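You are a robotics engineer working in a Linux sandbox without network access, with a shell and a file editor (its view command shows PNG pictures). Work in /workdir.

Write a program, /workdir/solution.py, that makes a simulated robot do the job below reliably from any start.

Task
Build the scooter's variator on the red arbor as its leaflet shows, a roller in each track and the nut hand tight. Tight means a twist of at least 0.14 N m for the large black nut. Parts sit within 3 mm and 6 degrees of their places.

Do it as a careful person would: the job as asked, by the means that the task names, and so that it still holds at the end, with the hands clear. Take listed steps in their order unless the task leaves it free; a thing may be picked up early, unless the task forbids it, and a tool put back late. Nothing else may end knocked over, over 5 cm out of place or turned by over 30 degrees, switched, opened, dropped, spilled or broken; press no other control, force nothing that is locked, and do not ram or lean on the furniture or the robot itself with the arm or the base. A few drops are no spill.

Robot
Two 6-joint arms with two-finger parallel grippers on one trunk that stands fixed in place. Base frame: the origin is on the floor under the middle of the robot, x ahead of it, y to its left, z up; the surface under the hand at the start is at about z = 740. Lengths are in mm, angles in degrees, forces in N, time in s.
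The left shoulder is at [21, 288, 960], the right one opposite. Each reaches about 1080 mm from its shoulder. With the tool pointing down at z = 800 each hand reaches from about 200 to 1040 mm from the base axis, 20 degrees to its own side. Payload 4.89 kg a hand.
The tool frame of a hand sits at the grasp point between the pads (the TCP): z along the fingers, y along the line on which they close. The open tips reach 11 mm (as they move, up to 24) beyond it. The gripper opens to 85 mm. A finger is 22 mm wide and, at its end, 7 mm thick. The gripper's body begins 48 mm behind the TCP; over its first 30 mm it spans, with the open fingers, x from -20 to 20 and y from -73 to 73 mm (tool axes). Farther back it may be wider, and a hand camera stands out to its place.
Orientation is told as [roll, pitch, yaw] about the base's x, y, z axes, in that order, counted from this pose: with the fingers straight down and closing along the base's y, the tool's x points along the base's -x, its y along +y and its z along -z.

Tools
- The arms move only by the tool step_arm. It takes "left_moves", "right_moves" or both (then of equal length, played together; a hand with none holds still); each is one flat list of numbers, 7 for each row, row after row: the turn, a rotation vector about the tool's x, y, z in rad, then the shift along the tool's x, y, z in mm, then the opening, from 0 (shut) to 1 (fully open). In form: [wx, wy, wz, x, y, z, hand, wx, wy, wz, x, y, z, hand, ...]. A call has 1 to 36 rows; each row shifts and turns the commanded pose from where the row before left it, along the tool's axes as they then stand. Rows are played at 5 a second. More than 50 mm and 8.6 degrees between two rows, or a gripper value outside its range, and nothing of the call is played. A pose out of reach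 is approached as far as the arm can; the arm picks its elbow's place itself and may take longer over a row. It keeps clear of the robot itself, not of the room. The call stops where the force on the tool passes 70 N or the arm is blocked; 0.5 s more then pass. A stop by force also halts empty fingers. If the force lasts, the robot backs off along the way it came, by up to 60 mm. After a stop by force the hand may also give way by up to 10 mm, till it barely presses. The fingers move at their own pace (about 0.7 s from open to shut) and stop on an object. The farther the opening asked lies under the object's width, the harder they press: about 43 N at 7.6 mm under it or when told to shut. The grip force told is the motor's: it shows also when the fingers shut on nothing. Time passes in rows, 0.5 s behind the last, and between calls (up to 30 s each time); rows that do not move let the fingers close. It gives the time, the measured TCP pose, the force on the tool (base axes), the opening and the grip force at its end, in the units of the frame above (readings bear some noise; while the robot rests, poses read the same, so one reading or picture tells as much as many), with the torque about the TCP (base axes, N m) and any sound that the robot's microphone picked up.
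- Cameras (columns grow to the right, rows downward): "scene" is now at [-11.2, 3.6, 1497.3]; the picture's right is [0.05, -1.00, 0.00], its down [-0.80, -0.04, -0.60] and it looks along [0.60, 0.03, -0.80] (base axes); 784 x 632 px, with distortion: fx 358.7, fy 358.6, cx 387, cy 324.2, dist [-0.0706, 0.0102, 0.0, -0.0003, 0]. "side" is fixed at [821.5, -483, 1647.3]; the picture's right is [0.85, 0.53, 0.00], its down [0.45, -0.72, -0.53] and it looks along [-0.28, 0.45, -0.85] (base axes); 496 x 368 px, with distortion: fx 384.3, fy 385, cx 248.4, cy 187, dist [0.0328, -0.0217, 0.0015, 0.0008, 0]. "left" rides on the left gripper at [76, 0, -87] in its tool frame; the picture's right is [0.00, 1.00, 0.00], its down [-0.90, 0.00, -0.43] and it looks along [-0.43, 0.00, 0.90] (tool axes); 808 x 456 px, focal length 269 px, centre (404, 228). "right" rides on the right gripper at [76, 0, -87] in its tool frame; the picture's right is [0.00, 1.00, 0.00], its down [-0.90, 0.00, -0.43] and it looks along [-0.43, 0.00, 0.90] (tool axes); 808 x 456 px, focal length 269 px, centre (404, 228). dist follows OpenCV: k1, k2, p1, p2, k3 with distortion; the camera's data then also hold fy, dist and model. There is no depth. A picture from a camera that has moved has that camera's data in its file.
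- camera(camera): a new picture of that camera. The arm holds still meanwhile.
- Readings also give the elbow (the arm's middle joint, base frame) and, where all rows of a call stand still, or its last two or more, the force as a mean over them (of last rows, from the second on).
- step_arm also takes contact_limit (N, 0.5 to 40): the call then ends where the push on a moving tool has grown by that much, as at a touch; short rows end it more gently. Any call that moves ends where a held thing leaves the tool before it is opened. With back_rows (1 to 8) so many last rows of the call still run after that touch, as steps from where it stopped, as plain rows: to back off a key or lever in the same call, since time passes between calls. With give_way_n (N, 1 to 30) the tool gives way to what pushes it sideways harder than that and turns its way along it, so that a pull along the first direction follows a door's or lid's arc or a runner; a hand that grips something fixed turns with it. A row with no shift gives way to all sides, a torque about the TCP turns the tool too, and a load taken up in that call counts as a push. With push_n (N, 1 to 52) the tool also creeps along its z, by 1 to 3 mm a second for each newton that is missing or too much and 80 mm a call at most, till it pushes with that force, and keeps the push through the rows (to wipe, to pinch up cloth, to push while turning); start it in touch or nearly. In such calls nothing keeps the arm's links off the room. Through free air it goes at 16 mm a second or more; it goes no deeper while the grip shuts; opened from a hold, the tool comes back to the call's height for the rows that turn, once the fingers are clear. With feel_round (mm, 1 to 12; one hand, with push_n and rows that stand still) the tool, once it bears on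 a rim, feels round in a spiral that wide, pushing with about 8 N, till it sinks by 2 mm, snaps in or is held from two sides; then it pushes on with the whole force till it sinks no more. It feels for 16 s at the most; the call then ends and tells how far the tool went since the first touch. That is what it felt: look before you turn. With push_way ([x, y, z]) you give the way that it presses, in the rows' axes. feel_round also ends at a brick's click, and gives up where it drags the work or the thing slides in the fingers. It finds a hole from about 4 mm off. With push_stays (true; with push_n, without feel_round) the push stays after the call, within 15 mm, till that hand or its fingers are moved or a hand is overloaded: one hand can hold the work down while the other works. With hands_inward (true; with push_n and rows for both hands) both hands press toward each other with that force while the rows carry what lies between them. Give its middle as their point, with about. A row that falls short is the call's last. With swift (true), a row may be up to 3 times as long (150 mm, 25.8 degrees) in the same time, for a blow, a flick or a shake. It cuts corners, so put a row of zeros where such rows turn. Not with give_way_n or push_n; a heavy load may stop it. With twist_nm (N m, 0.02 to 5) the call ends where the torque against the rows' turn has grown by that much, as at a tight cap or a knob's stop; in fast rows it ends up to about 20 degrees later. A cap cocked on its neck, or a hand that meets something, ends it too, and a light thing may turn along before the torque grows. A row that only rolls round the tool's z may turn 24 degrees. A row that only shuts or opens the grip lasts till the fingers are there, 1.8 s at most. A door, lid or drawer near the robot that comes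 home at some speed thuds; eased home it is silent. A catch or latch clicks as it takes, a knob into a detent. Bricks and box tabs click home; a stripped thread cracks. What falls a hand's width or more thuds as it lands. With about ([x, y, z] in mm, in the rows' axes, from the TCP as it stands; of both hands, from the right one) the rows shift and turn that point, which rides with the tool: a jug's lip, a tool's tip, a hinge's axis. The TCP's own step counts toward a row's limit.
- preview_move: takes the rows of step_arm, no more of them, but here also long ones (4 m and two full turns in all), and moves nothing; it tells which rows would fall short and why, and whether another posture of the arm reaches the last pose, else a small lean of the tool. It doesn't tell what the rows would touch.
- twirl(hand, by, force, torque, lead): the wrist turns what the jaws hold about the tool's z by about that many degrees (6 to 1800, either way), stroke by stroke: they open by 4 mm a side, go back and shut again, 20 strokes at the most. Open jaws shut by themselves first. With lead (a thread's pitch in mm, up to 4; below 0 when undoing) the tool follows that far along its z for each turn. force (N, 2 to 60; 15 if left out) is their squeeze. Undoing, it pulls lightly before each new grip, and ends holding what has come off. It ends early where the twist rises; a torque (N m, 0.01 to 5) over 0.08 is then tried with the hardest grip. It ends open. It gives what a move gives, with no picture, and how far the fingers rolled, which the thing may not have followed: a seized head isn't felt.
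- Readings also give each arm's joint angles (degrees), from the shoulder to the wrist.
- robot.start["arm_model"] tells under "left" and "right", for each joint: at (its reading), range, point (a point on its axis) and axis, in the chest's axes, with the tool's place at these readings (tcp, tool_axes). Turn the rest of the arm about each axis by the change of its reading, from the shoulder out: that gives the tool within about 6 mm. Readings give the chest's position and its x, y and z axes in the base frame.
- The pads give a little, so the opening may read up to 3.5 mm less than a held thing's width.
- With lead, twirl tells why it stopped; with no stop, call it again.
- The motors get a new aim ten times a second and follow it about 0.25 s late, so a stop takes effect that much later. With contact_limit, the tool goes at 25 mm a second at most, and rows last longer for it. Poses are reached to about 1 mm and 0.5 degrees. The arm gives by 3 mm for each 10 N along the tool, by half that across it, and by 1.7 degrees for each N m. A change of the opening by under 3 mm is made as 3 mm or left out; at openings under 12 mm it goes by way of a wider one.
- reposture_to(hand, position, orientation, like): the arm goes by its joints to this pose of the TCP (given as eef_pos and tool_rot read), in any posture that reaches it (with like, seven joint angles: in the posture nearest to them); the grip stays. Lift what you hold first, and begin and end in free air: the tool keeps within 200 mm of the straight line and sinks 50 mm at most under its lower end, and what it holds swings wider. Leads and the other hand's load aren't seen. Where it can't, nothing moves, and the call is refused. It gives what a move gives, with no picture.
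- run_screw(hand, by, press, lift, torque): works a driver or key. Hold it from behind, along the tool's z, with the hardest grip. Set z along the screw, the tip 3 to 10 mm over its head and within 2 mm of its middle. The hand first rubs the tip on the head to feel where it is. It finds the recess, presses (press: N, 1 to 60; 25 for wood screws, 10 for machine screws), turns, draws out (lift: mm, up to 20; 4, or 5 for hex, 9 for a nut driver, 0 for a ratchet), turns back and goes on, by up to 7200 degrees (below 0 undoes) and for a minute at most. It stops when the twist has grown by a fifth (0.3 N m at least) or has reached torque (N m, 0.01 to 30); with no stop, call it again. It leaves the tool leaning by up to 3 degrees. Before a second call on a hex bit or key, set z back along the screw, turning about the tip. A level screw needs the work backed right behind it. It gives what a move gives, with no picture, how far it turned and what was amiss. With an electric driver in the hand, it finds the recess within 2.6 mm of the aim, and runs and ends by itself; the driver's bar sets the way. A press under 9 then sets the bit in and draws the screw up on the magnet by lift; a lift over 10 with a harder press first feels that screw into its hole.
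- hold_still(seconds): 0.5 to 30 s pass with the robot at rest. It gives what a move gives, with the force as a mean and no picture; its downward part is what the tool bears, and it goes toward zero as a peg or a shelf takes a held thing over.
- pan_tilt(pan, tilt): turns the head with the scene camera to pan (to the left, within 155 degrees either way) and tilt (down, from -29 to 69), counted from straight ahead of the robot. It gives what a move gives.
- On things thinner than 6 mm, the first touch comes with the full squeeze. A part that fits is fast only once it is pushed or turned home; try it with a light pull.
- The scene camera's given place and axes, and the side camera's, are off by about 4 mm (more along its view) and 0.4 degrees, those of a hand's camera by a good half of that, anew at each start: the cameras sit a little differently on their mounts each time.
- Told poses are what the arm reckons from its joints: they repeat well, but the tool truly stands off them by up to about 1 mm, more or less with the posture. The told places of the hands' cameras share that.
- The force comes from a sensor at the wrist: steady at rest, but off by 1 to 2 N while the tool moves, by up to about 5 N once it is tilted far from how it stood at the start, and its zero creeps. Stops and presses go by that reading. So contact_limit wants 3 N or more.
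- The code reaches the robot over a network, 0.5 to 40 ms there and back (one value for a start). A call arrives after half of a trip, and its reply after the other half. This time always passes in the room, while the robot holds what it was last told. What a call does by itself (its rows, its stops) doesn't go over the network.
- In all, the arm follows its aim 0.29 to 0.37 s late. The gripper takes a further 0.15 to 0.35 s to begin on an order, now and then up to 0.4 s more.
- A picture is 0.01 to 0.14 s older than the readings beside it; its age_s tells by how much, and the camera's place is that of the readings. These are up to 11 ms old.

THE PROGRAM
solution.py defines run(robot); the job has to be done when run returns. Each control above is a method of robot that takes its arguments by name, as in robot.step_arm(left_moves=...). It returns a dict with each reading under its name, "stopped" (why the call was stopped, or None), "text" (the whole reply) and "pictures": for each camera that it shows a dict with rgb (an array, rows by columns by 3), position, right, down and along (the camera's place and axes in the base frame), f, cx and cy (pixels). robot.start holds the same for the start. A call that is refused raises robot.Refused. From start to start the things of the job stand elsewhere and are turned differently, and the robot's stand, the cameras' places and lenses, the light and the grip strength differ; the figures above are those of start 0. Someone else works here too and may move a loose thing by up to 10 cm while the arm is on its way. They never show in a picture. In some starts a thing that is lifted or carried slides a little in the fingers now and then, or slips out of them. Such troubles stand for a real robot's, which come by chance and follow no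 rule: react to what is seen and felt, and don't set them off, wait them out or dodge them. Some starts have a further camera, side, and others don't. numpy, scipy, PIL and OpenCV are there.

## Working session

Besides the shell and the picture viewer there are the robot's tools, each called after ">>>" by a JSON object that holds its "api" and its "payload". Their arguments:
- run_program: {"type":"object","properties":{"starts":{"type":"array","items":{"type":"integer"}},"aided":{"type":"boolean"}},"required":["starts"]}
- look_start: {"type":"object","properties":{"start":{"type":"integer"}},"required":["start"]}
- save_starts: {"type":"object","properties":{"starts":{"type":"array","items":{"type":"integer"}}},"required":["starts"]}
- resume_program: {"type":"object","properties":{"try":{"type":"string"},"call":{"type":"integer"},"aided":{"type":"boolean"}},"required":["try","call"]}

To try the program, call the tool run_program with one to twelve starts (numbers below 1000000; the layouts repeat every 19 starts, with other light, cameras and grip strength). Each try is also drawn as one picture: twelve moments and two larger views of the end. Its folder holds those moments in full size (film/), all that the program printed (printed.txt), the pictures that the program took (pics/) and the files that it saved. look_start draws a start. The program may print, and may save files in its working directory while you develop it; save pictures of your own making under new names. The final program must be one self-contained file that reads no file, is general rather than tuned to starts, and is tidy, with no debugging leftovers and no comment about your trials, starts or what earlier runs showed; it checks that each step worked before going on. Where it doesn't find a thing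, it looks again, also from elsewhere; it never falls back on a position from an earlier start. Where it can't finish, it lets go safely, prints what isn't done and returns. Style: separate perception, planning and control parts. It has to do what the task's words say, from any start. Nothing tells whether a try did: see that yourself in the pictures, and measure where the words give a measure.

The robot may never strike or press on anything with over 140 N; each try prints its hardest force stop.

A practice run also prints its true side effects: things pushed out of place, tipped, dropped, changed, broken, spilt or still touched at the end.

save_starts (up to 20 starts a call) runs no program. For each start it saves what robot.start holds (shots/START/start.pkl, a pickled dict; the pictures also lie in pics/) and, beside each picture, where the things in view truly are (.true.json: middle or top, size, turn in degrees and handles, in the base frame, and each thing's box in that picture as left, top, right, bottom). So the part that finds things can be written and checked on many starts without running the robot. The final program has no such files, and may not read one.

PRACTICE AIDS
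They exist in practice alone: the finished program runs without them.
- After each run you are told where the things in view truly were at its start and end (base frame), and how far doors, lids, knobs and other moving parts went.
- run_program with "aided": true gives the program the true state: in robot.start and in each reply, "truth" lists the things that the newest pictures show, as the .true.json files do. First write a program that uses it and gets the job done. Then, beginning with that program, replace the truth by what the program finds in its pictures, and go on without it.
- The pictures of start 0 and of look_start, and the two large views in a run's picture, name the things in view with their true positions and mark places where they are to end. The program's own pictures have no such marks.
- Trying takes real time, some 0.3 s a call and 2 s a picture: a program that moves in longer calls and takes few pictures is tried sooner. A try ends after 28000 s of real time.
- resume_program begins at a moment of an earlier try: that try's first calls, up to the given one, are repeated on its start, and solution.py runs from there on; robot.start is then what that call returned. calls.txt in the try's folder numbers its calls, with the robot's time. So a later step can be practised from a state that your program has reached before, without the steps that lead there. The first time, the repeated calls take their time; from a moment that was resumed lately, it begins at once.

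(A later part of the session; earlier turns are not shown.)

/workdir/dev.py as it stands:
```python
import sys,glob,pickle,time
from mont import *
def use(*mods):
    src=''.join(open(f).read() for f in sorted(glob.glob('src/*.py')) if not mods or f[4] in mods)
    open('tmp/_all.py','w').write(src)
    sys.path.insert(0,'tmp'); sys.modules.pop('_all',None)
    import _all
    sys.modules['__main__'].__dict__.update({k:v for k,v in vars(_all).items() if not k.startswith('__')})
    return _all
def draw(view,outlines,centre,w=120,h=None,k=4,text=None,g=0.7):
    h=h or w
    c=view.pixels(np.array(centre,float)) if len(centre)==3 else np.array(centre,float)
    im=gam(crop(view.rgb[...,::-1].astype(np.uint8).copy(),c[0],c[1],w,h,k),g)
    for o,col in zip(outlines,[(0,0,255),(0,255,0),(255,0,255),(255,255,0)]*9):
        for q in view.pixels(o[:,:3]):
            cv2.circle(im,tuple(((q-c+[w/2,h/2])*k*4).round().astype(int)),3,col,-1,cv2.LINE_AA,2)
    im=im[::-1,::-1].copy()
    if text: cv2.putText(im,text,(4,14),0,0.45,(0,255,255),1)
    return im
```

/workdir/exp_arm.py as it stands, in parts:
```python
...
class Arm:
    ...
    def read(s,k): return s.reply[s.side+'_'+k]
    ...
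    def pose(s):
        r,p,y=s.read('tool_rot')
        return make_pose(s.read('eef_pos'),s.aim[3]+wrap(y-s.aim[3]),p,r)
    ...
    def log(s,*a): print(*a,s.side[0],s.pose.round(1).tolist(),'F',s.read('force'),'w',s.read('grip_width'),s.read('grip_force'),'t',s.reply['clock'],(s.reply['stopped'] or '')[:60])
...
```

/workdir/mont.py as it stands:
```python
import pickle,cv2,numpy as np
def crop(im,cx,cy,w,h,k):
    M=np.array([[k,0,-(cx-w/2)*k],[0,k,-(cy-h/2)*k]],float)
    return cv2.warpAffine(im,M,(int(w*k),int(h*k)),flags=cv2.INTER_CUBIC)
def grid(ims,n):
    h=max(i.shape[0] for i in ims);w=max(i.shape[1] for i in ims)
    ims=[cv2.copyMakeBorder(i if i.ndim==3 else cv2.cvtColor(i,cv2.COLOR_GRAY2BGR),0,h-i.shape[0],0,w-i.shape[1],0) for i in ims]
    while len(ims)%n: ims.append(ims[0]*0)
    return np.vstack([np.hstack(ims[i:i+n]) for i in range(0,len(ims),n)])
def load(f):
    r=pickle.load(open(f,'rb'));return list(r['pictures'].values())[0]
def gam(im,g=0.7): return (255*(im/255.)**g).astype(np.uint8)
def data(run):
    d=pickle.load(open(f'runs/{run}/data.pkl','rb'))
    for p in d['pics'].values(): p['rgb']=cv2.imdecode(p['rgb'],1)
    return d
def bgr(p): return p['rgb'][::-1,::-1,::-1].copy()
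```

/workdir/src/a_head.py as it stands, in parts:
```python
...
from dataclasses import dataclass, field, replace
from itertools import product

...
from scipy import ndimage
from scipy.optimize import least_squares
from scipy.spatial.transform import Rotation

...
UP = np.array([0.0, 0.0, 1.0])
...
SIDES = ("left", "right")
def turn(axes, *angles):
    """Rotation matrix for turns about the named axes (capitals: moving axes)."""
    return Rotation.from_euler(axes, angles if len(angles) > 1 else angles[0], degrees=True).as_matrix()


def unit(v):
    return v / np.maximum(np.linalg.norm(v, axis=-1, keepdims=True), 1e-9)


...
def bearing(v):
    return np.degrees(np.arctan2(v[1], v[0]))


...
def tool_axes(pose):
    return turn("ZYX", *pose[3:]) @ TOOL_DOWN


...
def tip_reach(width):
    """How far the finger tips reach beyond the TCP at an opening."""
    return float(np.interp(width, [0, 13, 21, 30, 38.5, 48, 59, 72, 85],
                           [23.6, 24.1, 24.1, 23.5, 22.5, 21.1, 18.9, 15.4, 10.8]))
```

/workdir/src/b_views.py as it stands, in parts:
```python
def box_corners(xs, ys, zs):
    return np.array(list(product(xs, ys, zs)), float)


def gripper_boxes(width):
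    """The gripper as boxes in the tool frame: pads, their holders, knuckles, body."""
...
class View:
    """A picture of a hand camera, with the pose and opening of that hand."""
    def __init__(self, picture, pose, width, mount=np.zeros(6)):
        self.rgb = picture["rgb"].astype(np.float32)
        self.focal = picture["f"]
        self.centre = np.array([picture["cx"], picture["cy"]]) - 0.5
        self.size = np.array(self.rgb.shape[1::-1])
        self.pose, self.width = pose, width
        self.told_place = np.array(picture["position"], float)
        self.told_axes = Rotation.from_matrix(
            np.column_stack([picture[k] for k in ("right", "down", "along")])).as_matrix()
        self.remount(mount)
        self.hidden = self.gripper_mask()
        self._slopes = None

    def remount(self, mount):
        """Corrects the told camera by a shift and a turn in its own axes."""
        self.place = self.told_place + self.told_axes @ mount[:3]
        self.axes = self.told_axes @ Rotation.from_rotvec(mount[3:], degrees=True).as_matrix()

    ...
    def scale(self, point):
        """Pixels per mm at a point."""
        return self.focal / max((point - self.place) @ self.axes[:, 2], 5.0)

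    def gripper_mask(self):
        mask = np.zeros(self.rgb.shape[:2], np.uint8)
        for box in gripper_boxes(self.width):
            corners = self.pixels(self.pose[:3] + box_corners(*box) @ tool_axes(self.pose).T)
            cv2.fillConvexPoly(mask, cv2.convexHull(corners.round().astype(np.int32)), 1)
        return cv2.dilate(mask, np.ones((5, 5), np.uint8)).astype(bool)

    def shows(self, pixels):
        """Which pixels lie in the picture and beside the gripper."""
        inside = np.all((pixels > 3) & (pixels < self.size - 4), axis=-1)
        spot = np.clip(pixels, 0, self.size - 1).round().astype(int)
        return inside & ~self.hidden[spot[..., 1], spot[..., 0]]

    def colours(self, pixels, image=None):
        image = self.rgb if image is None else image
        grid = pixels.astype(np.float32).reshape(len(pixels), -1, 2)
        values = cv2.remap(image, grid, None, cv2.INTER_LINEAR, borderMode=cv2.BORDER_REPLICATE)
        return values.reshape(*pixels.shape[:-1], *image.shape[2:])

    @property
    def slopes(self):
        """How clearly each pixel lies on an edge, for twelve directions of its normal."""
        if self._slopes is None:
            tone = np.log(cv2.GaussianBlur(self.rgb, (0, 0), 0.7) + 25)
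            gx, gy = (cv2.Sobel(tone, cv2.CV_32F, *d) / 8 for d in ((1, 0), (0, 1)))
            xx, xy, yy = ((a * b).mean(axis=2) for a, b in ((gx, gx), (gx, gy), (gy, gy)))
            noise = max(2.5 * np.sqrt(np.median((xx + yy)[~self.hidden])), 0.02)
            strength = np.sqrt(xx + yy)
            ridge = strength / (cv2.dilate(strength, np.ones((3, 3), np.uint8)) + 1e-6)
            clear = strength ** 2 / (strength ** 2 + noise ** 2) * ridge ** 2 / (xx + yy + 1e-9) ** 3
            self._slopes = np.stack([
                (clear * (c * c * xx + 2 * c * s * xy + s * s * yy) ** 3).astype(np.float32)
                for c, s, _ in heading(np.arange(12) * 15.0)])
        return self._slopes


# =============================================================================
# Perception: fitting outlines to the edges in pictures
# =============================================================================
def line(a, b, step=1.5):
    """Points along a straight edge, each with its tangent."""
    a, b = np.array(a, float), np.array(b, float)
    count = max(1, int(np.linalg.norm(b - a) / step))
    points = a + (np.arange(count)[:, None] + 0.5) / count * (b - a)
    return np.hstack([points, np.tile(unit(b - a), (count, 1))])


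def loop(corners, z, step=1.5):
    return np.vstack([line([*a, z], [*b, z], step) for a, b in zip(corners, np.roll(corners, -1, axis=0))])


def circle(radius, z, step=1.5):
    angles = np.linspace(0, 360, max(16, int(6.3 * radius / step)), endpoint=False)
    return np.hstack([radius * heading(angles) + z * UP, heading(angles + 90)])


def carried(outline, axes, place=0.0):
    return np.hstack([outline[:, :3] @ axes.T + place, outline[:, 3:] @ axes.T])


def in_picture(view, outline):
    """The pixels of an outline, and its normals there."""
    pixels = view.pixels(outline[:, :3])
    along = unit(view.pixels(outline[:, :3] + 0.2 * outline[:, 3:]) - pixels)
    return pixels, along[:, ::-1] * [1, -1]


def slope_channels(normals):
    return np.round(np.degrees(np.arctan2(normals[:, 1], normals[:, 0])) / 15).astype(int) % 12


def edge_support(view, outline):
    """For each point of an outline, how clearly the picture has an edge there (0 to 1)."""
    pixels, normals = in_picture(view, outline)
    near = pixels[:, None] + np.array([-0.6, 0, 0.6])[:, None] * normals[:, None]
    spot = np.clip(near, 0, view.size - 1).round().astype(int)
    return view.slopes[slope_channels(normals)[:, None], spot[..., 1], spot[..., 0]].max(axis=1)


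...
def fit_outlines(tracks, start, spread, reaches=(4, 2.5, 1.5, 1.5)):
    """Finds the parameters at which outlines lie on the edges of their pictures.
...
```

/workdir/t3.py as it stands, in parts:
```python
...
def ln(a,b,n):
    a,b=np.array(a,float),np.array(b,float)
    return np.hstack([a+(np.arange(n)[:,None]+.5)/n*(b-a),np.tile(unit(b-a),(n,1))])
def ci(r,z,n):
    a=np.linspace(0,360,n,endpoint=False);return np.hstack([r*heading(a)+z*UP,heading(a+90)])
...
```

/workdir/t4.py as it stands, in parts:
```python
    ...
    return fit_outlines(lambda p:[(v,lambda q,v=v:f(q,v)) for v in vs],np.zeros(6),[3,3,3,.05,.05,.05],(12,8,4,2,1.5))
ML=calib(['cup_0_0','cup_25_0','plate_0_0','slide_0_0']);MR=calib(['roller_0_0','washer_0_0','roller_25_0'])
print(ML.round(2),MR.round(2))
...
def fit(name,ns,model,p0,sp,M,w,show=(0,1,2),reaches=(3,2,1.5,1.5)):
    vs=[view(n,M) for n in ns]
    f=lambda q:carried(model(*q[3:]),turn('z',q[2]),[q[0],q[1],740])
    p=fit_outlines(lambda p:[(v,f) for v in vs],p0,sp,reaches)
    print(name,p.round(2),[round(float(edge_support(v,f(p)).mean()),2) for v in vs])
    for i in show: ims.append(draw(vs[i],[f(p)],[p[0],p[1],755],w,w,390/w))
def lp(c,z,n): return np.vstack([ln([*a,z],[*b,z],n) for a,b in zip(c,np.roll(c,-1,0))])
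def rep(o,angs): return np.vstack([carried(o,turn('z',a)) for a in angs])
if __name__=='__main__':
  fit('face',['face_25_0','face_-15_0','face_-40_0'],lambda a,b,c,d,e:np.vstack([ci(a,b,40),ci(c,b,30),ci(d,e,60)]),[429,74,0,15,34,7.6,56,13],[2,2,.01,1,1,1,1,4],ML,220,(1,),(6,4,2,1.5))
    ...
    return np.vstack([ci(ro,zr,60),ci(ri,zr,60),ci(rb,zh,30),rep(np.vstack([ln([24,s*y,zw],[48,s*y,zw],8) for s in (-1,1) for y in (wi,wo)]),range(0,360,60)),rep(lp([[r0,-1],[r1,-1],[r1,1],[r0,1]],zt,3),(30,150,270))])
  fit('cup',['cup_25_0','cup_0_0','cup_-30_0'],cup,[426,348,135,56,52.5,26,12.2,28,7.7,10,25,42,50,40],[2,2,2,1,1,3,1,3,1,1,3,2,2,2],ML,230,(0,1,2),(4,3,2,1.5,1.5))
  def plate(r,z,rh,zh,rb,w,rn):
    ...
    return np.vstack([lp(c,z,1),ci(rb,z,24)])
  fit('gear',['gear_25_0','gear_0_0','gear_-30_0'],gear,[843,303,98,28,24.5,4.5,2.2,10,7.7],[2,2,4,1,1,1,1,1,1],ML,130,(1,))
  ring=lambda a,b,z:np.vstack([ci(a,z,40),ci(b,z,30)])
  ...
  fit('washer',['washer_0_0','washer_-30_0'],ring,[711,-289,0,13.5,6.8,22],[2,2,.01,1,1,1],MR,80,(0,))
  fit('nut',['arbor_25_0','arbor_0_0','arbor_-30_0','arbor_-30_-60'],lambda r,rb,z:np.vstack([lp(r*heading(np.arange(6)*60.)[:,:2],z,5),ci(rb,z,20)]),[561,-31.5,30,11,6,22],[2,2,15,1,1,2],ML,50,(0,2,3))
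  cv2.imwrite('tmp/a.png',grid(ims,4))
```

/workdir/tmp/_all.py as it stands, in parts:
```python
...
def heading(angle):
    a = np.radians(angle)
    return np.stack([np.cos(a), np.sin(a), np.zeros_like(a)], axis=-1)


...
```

View /workdir/tmp/a.png

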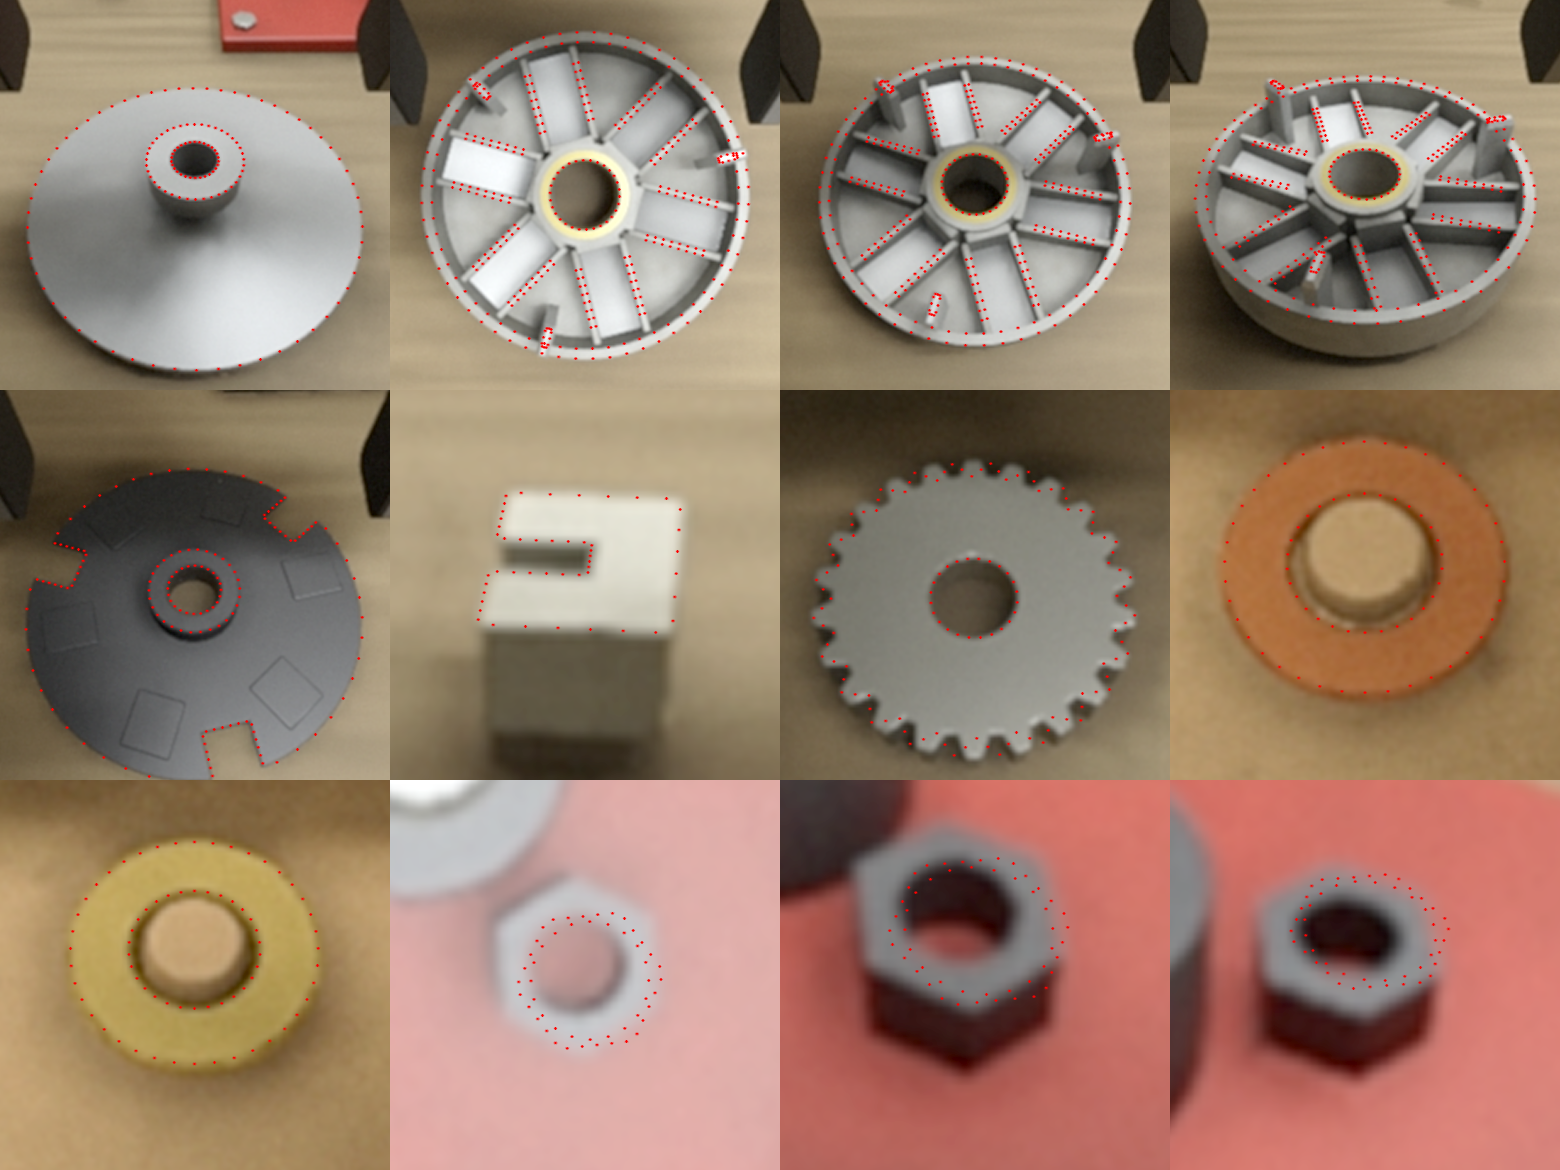

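```bash
cd /workdir
cat > t5.py <<'EOF'
exec(open('t4.py').read().split("if __name__")[0])
def cup(z0,z1,rh,zh,zf0,zf1,rs,zs):
    return np.vstack([ci(56,29,60),ci(12.1,26,30),ci(rh,zh,40),rep(np.vstack([ln([24,s*y,z0],[48,s*y,z1],8) for s in (-1,1) for y in (8.1,9.9)]),range(0,360,60)),
       rep(np.vstack([ln([rs,-6,zs],[rs,6,zs],6)]),range(0,360,60)),rep(np.vstack([ln([24,s*8.1,zf0],[48,s*8.1,zf1],8) for s in (-1,1)]),range(0,360,60))])
fit('cup',['cup_25_0','cup_0_0','cup_-30_0'],cup,[425.74,347.52,134.65,18,25,17,26,11,19,19.5,22],[.1,.1,.2,3,3,1,1,3,3,2,3],ML,170,(0,1,2),(4,3,2,1.5,1.5))
for n in (22,24,25,26,28):
  def gear(ro,rr,a,b,z,rb):
    c=np.vstack([[r*heading(360/n*k+t)[:2] for r,t in ((rr,-a),(ro,-b),(ro,b),(rr,a))] for k in range(n)])
    return np.vstack([lp(c,z,1),ci(rb,z,24)])
  fit('gear%d'%n,['gear_25_0','gear_0_0','gear_-30_0'],gear,[843,302.5,0,28,24.5,4.5,2.2,10,7.5],[2,2,4,1,1,1,1,1,1],ML,130,(1,) if n==24 else ())
fit('nut',['arbor_25_0','arbor_0_0','arbor_-30_0','arbor_-30_-60'],lambda r,rb,z:np.vstack([lp(r*heading(np.arange(6)*60.)[:,:2],z,5),ci(rb,z,20)]),[561,-29.5,0,11,6,23],[2,2,15,1,1,2],ML,50,(0,1,2,3),(3,2,1.5,1.5))
cv2.imwrite('tmp/a.png',grid(ims,4))
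EOF
python3 t5.py
```

```text
[ 2.37  2.8  -0.93  0.    0.02  0.03] [-0.29 -2.75 -0.81  0.   -0.02 -0.04]
cup [425.74 347.48 134.63  18.    23.15  18.09  26.04   8.25  15.62  19.8
  22.13] [0.7, 0.73, 0.64]
gear22 [ 8.4306e+02  3.0250e+02 -3.2000e-01  2.7930e+01  2.4580e+01  5.3100e+00
  3.1600e+00  1.0020e+01  7.4900e+00] [0.87, 0.86, 0.64]
gear24 [8.4308e+02 3.0251e+02 1.2000e-01 2.7730e+01 2.4680e+01 4.4100e+00
 2.0900e+00 1.0020e+01 7.4900e+00] [0.41, 0.41, 0.42]
gear25 [ 8.4310e+02  3.0252e+02 -6.1000e-01  2.7770e+01  2.4820e+01  4.5600e+00
  2.2700e+00  9.8300e+00  7.5200e+00] [0.4, 0.39, 0.4]
gear26 [ 8.4310e+02  3.0253e+02 -1.8000e-01  2.7740e+01  2.4710e+01  4.3700e+00
  2.0400e+00  9.9600e+00  7.5000e+00] [0.4, 0.41, 0.35]
gear28 [ 8.4308e+02  3.0252e+02 -5.0000e-01  2.7720e+01  2.4670e+01  4.5900e+00
  2.3100e+00  9.9700e+00  7.5000e+00] [0.39, 0.38, 0.37]
nut [562.86 -28.93   2.92  10.99   5.83  22.29] [0.76, 0.78, 0.78, 0.73]
```

View /workdir/tmp/a.png

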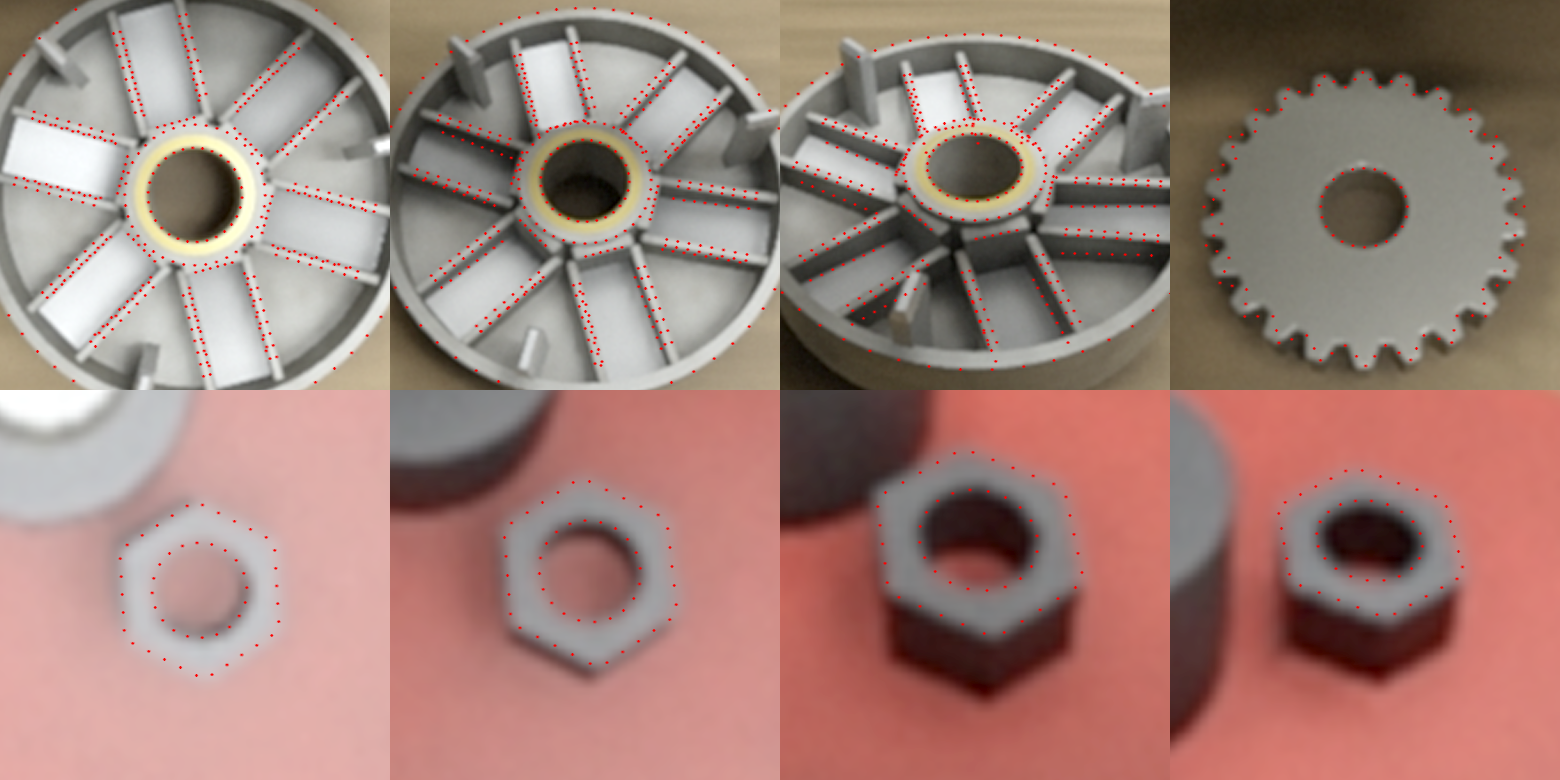

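```bash
cd /workdir
cat > src/c_shapes.py <<'EOF'

# =============================================================================
# Perception: the shapes of the parts
# =============================================================================

@dataclass
class Piece:
    """A body: its sharp edges, its round walls (radius, foot, top) and a test for being inside."""
    edges: np.ndarray
    walls: list
    holds: object


def section(*polygons):
    """A test for lying within a plane figure; further polygons are holes in the first."""
    cell, low = 0.2, np.min(polygons[0], axis=0) - 1.0
    cells = [np.round((np.array(p) - low) / cell).astype(np.int32) for p in polygons]
    grid = np.zeros(cells[0].max(axis=0)[::-1] + 6, np.uint8)
    cv2.fillPoly(grid, cells, 1)
    grid = cv2.erode(grid, np.ones((3, 3), np.uint8)).astype(bool)

    def holds(a, b):
        return grid[np.clip((b - low[1]) / cell + 0.5, 0, grid.shape[0] - 1).astype(int),
                    np.clip((a - low[0]) / cell + 0.5, 0, grid.shape[1] - 1).astype(int)]
    return holds


def lathe(profile, rims=None, step=1.5):
    """A turned body from its profile of (radius, height); rims are the corners that show."""
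    inside = section(profile)
    walls = [(a[0], a[1], b[1]) for a, b in zip(profile, profile[1:]) if a[0] == b[0] and b[1] > a[1] + 4]
    edges = np.vstack([circle(r, z, step) for r, z in rims or profile])
    return Piece(edges, walls, lambda x, y, z: inside(np.hypot(x, y), z))


def prism(corners, foot, top, bore=None, upright_edges=True, step=1.5):
    corners = np.array(corners, float)
    edges = [loop(corners, z, step) for z in (foot, top)]
    if upright_edges:
        edges += [line([*c, foot], [*c, top], step) for c in corners]
    holes = []
    if bore:
        edges += [circle(bore, z, step) for z in (foot, top)]
        holes = [circle(bore, 0)[:, :2]]
    inside = section(corners, *holes)
    return Piece(np.vstack(edges), [], lambda x, y, z: inside(x, y) & (z > foot + 0.2) & (z < top - 0.2))


def markings(edges, angles):
    """Edges without a body, repeated round the axis."""
    return Piece(np.vstack([carried(np.vstack(edges), turn("z", a)) for a in angles]), [], None)


@dataclass(frozen=True)
class Rest:
    """A way to lie on a level surface: the axes, the middle's height and the period of the yaw."""
    axes: np.ndarray
    height: float
    period: float


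class Shape:
    """A kind of part.  Its pieces stand on z = 0; its own frame lies at half its height."""

    def __init__(self, name, radius, height, period, *pieces, other_rests=()):
        self.name, self.radius, self.height = name, radius, height
        self.pieces = pieces
        self.edges = carried(np.vstack([p.edges for p in pieces]), np.eye(3), -UP * height / 2)
        self.rests = (Rest(np.eye(3), height / 2, period), *other_rests)

    def holds(self, points):
        x, y, z = np.moveaxis(points + UP * self.height / 2, -1, 0)
        return np.any([p.holds(x, y, z) for p in self.pieces if p.holds], axis=0)

    def hides(self, points, eye):
        """Which points this shape hides from an eye, all in its own frame."""
        rays = unit(eye - points)
        nearest = -(points * rays).sum(axis=1)
        span = np.hypot(self.radius, self.height / 2)
        begin = np.maximum(nearest - span, 0.6)
        steps = begin[:, None] + np.linspace(0, 1, 40) ** 1.5 * np.maximum(nearest + span - begin, 0)[:, None]
        return self.holds(points[:, None] + steps[..., None] * rays[:, None]).any(axis=1)

    def outline_from(self, eye):
        """The edges and contours that an eye in the shape's frame sees."""
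        lines = [self.edges]
        for radius, foot, top in (w for p in self.pieces for w in p.walls):
            if np.hypot(*eye[:2]) > 1.5 * radius:
                spread = np.degrees(np.arccos(radius / np.hypot(*eye[:2])))
                for side in (-1, 1):
                    at = radius * heading(bearing(eye) + side * spread) - UP * self.height / 2
                    lines.append(line(at + foot * UP, at + top * UP))
        outline = np.vstack(lines)
        end_on = np.abs((unit(eye - outline[:, :3]) * outline[:, 3:]).sum(axis=1)) > 0.95
        return outline[~end_on & ~self.hides(outline[:, :3], eye)]


def ring(name, radius, bore, height, **more):
    return Shape(name, radius, height, 0,
                 lathe([(bore, 0), (radius, 0), (radius, height), (bore, height)]), **more)


def round_about(radii_and_angles, angles):
    return np.array([r * heading(a + b)[:2] for a in angles for r, b in radii_and_angles])


def u_form(half_width):
    return [(-7.15, -half_width), (7.15, -half_width), (7.15, -2.35), (-0.4, -2.35),
            (-0.4, 2.35), (7.15, 2.35), (7.15, half_width), (-7.15, half_width)]


RIBS = (0, 120, 240)
TRACKS = (30, 90, 150, 210, 270, 330)
NOTCH = [(50.7, -7.7), (38.4, -10.2), (38.4, 10.2), (50.7, 7.7)]

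ARBOR = Shape(
    "arbor", 95, 142.3, 90,
    prism(round_about([(94.3, 45)], (0, 90, 180, 270)), 0, 10, upright_edges=False, step=6),
    lathe([(0, 10), (18.5, 10), (18.5, 35.4), (7, 35.4), (7, 122), (6, 122), (6, 141.3), (5, 142.3), (0, 142.3)],
          rims=[(18.5, 35.4)], step=3),
    markings([circle(5, 142.3, 0.7)], [0]))
FACE = Shape(
    "pulley face", 56, 33.6, 0,
    lathe([(7.4, 0), (50, 0), (50, 10), (56, 10), (56, 13), (15, 24), (15, 33.6), (7.4, 33.6)],
          rims=[(56, 13), (15, 33.6), (7.4, 33.6)], step=2.5))
CUP = Shape(
    "roller cup", 56, 40, 120,
    lathe([(12.1, 0), (18, 0), (56, 11), (56, 29), (52.5, 29), (52.5, 15), (18, 7), (18, 26), (12.1, 26)],
          rims=[(56, 29), (52.5, 29), (18, 26), (12.1, 26)], step=4),
    markings([line([24, y, 18], [48, y, 23.2], 4) for y in (-9.9, -8.1, 8.1, 9.9)], TRACKS),
    markings([line([r, y, 26], [r, y, 39], 1.5) for r, y in ((43.6, 1.4), (43.6, -1.4), (50, 1.4), (50, -1.4))]
             + [line([43.8, y, 39.5], [49.8, y, 39.5], 1) for y in (-1.3, 1.3)], RIBS))
PLATE = Shape(
    "ramp plate", 51, 11.6, 120,
    prism(round_about(NOTCH + [(50.7, a) for a in np.linspace(7.7, 112.3, 24)[1:-1]], RIBS), 0, 2.5,
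          upright_edges=False),
    lathe([(7.65, 2.5), (13, 2.5), (13, 11.6), (7.65, 11.6)], rims=[(13, 11.6), (7.65, 11.6)]))
GEAR = Shape(
    "starter gear", 28, 10, 360 / 22,
    prism(round_about([(24.6, -5.3), (27.9, -3.1), (27.9, 3.1), (24.6, 5.3)], np.arange(22) * 360 / 22),
          0, 10, bore=7.5, upright_edges=False))
SHIM = ring("copper shim", 15.3, 8.2, 2)
WASHER = ring("gold washer", 13.3, 6.8, 3)
SLEEVE = ring("drive sleeve", 11.8, 7.6, 30, other_rests=[Rest(turn("y", 90), 11.8, 180)])
ROLLER = ring("roller", 9, 3, 14, other_rests=[Rest(turn("y", 90), 9, 180)])
NUT = Shape(
    "nut", 11, 12, 60, prism(round_about([(11, 0)], range(0, 360, 60)), 0, 12, bore=5.8),
    other_rests=[Rest(turn("x", 90), 9.5, 180)])
SLIDE = Shape(
    "slide piece", 12, 17.5, 360, prism(u_form(9.55), 6, 17.5), prism(u_form(6.3), 0, 6),
    other_rests=[Rest(turn("y", 90), 7.15, 360), Rest(turn("y", -90), 7.15, 360),
                 Rest(turn("x", 90), 9.55, 360), Rest(turn("x", -90), 9.55, 360),
                 Rest(turn("x", 180), 8.75, 360)])


@dataclass
class Thing:
    """A shape at a place (its middle), with how well the pictures bear that out."""
    shape: Shape
    place: np.ndarray
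    axes: np.ndarray = field(default_factory=lambda: np.eye(3))
    support: float = 0.0

    @property
    def yaw(self):
        return bearing(self.axes[:, 0])

    @property
    def tilt(self):
        return np.degrees(np.arccos(np.clip(self.axes[2, 2], -1, 1)))

    def local(self, points):
        return (points - self.place) @ self.axes

    def point(self, x, y, z):
        """A point of the thing, its height counted from the thing's foot."""
        return self.place + self.axes @ [x, y, z - self.shape.height / 2]

    def outline(self, view, covers=()):
        """What a view sees of the thing, in the thing's frame."""
        own = self.shape.outline_from(self.local(view.place))
        points = own[:, :3] @ self.axes.T + self.place
        seen = view.shows(view.pixels(points), points)
        for other in covers:
            seen &= ~other.shape.hides(other.local(points), other.local(view.place))
        return own[seen]

    def moved(self, by, frame=np.eye(3)):
        """The thing shifted and turned about its middle by a vector of six, in a frame's axes."""
        spin = Rotation.from_rotvec(frame @ by[3:], degrees=True).as_matrix()
        return replace(self, place=self.place + frame @ by[:3], axes=spin @ self.axes)


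def rated(thing, views, covers=()):
    """The thing with the share of its outline that the views bear out."""
    values = np.concatenate([edge_support(v, carried(thing.outline(v, covers), thing.axes, thing.place))
                             for v in views])
    return replace(thing, support=float(values.sum() / max(len(values), 25)))


def refined(thing, views, spread, frame=np.eye(3), covers=(), reaches=(3, 2, 1.5, 1.5)):
    """Fits a thing to the views; spread is how far it may shift and turn, in a frame's axes."""
    def placed(outline):
        def at(q):
            now = thing.moved(q, frame)
            return carried(outline, now.axes, now.place)
        return at

    def tracks(p):
        return [(v, placed(thing.moved(p, frame).outline(v, covers))) for v in views]

    best = fit_outlines(tracks, np.zeros(6), np.maximum(spread, 1e-3), reaches)
    return rated(thing.moved(best, frame), views, covers)


def best_shift(thing, views, shifts, covers=()):
    """The thing at that one of the shifts where its outline meets the most edges."""
    total, count = np.zeros(len(shifts)), 0
    for view in views:
        outline = carried(thing.outline(view, covers), thing.axes, thing.place)
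        outline = outline[::max(1, len(outline) // 70)]
        if len(outline):
            channels = slope_channels(in_picture(view, outline)[1])
            spots = np.clip(view.pixels(outline[:, :3] + shifts[:, None]), 0, view.size - 1).round().astype(int)
            total += view.broad_slopes[channels, spots[..., 1], spots[..., 0]].sum(axis=1)
            count += len(outline)
    return replace(thing, place=thing.place + shifts[total.argmax()], support=total.max() / max(count, 25))


def located(shape, views, near, level, radius, rests=None, covers=(), keep=4):
    """The best fit of a shape that rests on a level, within a radius of a place."""
    step = 1.6 / max(v.scale(np.array([near[0], near[1], level])) for v in views)
    ticks = np.arange(-np.ceil(radius / step), np.ceil(radius / step) + 1) * step
    shifts = np.array([(x, y, 0) for x in ticks for y in ticks if np.hypot(x, y) <= radius + step / 2])
    guesses = []
    for rest in rests or shape.rests:
        count = max(1, round(rest.period / min(12, np.degrees(2 * step / shape.radius))))
        tries = [best_shift(Thing(shape, np.array([near[0], near[1], level + rest.height]),
                                  turn("z", k * rest.period / count) @ rest.axes), views, shifts, covers)
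                 for k in range(count)]
        guesses += [t for k, t in enumerate(tries)
                    if t.support >= max(tries[k - 1].support, tries[(k + 1) % count].support)]
    guesses.sort(key=lambda t: -t.support)
    fits = [refined(t, views, [2, 2, 0.7, 0.3, 0.3, 6], covers=covers) for t in guesses[:keep]]
    return max(fits, key=lambda t: t.support)


# =============================================================================
# Perception: how a hand camera sits on its mount
# =============================================================================

def pad_outline(view):
    """The contours of the finger pads, in the base frame."""
    inner, outer, tip = view.width / 2 + 0.17, view.width / 2 + 6.5, tip_reach(view.width)
    lines = []
    for s in (-1, 1):
        lines += [line([11, s * (inner + 1), tip - 3], [11, s * (outer - 1), tip - 3], 0.5),
                  line([11, s * outer, tip - 5], [11, s * outer, tip - 13]),
                  line([6, s * inner, tip + 0.7], [-6, s * inner, tip + 0.7]),
                  line([-11, s * inner, tip - 6], [-11, s * inner, tip - 34], 2)]
    return carried(np.vstack(lines), tool_axes(view.pose), view.pose[:3])


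def mount_tracks(views, arbor=None):
    """Tracks for fit_outlines: six parameters of the mount, then shift and yaw of the arbor."""
    def arbor_at(q):
        return arbor.moved(np.array([*q[6:9], 0, 0, q[9]]))

    def placed(view, outline, on_arbor):
        def at(q):
            view.remount(q[:6])
            return carried(outline, arbor_at(q).axes, arbor_at(q).place) if on_arbor else outline
        return at

    def tracks(p):
        for view in views:
            view.remount(p[:6])
        return ([(v, placed(v, pad_outline(v), False)) for v in views]
                + [(v, placed(v, arbor_at(p).outline(v), True)) for v in views if arbor])
    return tracks, arbor_at


def mount_from_pads(views):
    """A first correction of a hand camera, from where its own open fingers show."""
    ticks = np.arange(-9, 9.1, 0.75)
    shifts = np.array(list(product(ticks, ticks, np.arange(-10, 10.1, 1.0))))
    total = np.zeros(len(shifts))
    for view in views:
        view.remount(np.zeros(6))
        outline = pad_outline(view)
        pixels = view.pixels(outline[:, :3] - (shifts @ view.axes.T)[:, None])
        spots = np.clip(pixels, 0, view.size - 1).round().astype(int)
        total += view.broad_slopes[slope_channels(in_picture(view, outline)[1]), spots[..., 1], spots[..., 0]].sum(axis=1)
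    start = [*shifts[total.argmax()], 0, 0, 0]
    mount = fit_outlines(mount_tracks(views)[0], start, [3, 3, 3, 0.03, 0.03, 0.03], (3, 2, 1.5))
    for view in views:
        view.remount(mount)
    return mount


def mount_and_arbor(views, mount, arbor):
    """Fits the camera's mount and the arbor together, to views from several sides."""
    tracks, arbor_at = mount_tracks(views, arbor)
    best = fit_outlines(tracks, [*mount, 0, 0, 0, 0], [1, 1, 1, 0.3, 0.3, 0.3, 3, 3, 2, 3], (3, 2, 1.5, 1.5))
    for view in views:
        view.remount(best[:6])
    return best[:6], rated(arbor_at(best), views)

EOF
python3 - <<'EOF'
s=open('/workdir/src/b_views.py').read()
a=s.index('    def gripper_mask(self):');b=s.index('    def colours(')
s=s[:a]+'''    def gripper_mask(self):
        mask = np.zeros(self.rgb.shape[:2], np.uint8)
        for box in gripper_boxes(self.width):
            corners = self.pixels(self.pose[:3] + box_corners(*box) @ tool_axes(self.pose).T)
            cv2.fillConvexPoly(mask, cv2.convexHull(corners.round().astype(np.int32)), 1)
        return cv2.dilate(mask, np.ones((3, 3), np.uint8)).astype(bool)

    def shows(self, pixels, points=None):
        """Which pixels lie in the picture and beside the gripper, or their points in front of it."""
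        inside = np.all((pixels > 3) & (pixels < self.size - 4), axis=-1)
        spot = np.clip(pixels, 0, self.size - 1).round().astype(int)
        clear = ~self.hidden[spot[..., 1], spot[..., 0]]
        if points is not None:
            x, y, z = np.moveaxis((points - self.pose[:3]) @ tool_axes(self.pose), -1, 0)
            clear |= (np.abs(y) < self.width / 2 - 1) & (np.abs(x) < 15) & (np.abs(z) < tip_reach(self.width))
        return inside & clear

'''+s[b:]
s=s.replace('''        self._slopes = None

''','''
''').replace('''    @property
    def slopes(self):''','''    @cached_property
    def slopes(self):''')
a=s.index('        if self._slopes is None:');b=s.index('\n\n# ====',a)
s=s[:a]+'''        tone = np.log(cv2.GaussianBlur(self.rgb, (0, 0), 0.7) + 25)
        gx, gy = (cv2.Sobel(tone, cv2.CV_32F, *d) / 8 for d in ((1, 0), (0, 1)))
        xx, xy, yy = ((a * b).mean(axis=2) for a, b in ((gx, gx), (gx, gy), (gy, gy)))
        power = xx + yy + 1e-9
        noise = max(6 * float(np.median(power[~self.hidden])), 0.02 ** 2)
        clear = power / (power + noise) * power / cv2.dilate(power, np.ones((3, 3), np.uint8))
        return np.stack([(255 * clear * ((c * c * xx + 2 * c * s * xy + s * s * yy) / power) ** 3).astype(np.uint8)
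                         for c, s, _ in heading(np.arange(12) * 15.0).astype(np.float32)])

    @cached_property
    def broad_slopes(self):
        """The slopes, widened for a coarse search."""
        cross = cv2.getStructuringElement(cv2.MORPH_CROSS, (3, 3))
        return np.stack([cv2.GaussianBlur(cv2.dilate(s, cross), (3, 3), 0.6) for s in self.slopes])
'''+s[b:]
s=s.replace("spot[..., 1], spot[..., 0]].max(axis=1)","spot[..., 1], spot[..., 0]].max(axis=1) / 255")
open('/workdir/src/b_views.py','w').write(s)
s=open('/workdir/src/a_head.py').read()
s=s.replace("from itertools import product","from functools import cached_property\nfrom itertools import product").replace("from scipy.optimize import least_squares\n","")
open('/workdir/src/a_head.py','w').write(s)
EOF
cat > t6.py <<'EOF'
from dev import *
use('a','b','c')
BA=pickle.load(open('tmp/ba.pkl','rb'))
for s in (1,2,5,9,13):
    d=data(f'006_start{s}')
    for side in SIDES:
        t=time.time()
        vs=[View(p,p['pose'],p['width']) for n,p in d['pics'].items() if n.startswith('survey') and p['side']==side][:3]
        m0=mount_from_pads(vs)
        va=[View(p,p['pose'],p['width'],m0) for n,p in d['pics'].items() if n.startswith('arbor_'+side)]
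        a=located(ARBOR,va[:1],d['arb'],740,12)
        m,a2=mount_and_arbor([va[i] for i in (0,2,4)],m0,a)
        r=[]
        for v in va:
            v.remount(m)
            o=circle(5,142.3/2,.7)
            q=fit_outlines(lambda p:[(v,lambda q:carried(o,np.eye(3),a2.place+[*q,0]))],[0,0],[2,2],(2,1.5));r.append(q)
        print(s,side,(m0-BA[s,side][:6]).round(1),(m-BA[s,side][:6]).round(2),a.point(0,0,0).round(1),a2.point(0,0,0).round(1),'%.2f %.1fs'%(a2.support,time.time()-t),np.linalg.norm(r,axis=1).round(1))
EOF
python3 t6.py
```

```text
1 left [-0.7 -0.7  0.6 -0.   0.2  0.2] [-0.9  -0.68  0.52 -0.02  0.23 -0.01] [626.6 -60.  740.2] [626.9 -59.9 740. ] 0.80 1.2s [0.4 0.5 0.2 0.2 0.3 0.7 0.8 0.4 0.1 0.2]
1 right [-0.4 -0.1  0.8  0.   0.2 -0. ] [-0.47 -0.07  0.95  0.07  0.24 -0.13] [626.1 -60.2 740.1] [626.2 -60.2 739.7] 0.71 1.1s [0.1 0.4 0.4 0.2 0.1 0.3 0.1 0.2 0.6 0.4]
2 left [-0.5 -0.6  1.1 -0.1  0.3  0. ] [-0.2  -0.22  1.12 -0.06  0.06  0.09] [618.4  20.6 741. ] [619.8  20.  739.7] 0.73 1.1s [0.2 0.2 0.3 0.3 0.1 0.5 0.4 0.4 0.2 0.5]
2 right [ 0.1  0.3  1.6 -0.   0.  -0. ] [ 0.36  0.53  1.44  0.16 -0.14  0.05] [620.9  19.2 740.5] [620.4  19.  741. ] 0.74 1.1s [0.3 0.4 0.2 0.6 0.6 0.4 0.4 0.3 0.6 0.5]
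5 left [ 0.9  0.2  2.  -0.1 -0.3  0.3] [ 0.59  0.26  2.06  0.02 -0.16  0.21] [635.4 -11.9 740.5] [635.1 -11.9 740.7] 0.73 1.2s [0.5 0.7 0.6 0.4 0.5 0.6 0.7 0.1 0.8 0.1]
5 right [ 0.3  0.4  0.6  0.  -0.2  0.1] [ 0.16 -0.06  0.2   0.01 -0.06  0.21] [634.9 -10.6 739.9] [634.8 -10.3 739.2] 0.72 1.1s [0.1 0.1 0.2 0.1 0.2 0.3 0.3 0.3 0.3 0.1]
9 left [ 0.5  1.1  0.8  0.3 -0.2  0.2] [ 0.66  1.07  0.64  0.32 -0.34  0.09] [601.6  14.5 739.7] [602.2  14.2 738.9] 0.31 0.9s [0.3 0.5 1.5 0.6 0.1 0.5 0.7 0.8 0.9 0.9]
9 right [ 0.2 -0.3 -0.1 -0.1 -0.2 -0.1] [ 0.43 -0.28  0.3   0.02 -0.26  0.  ] [600.5  14.4 739.3] [601.   14.4 738.2] 0.30 0.8s [0.1 0.4 0.4 0.5 0.9 1.2 1.1 0.7 1.1 0.3]
13 left [ 1.  -0.4 -0.  -0.  -0.2  0.1] [-0.15 -0.22  0.16  0.03  0.1  -0.01] [626.8 -38.9 740.5] [627.2 -39.  740. ] 0.78 1.2s [0.3 0.4 0.4 0.4 0.4 0.6 0.5 0.3 0.6 0.3]
13 right [ 0.8  0.1 -0.3  0.1 -0.1 -0.1] [ 0.27  0.08  0.12  0.05  0.01 -0.05] [627.2 -38.6 740.4] [627.1 -38.8 740.6] 0.73 1.2s [0.2 0.3 0.5 0.1 0.2 0.2 0.4 0.4 0.2 0.1]
```

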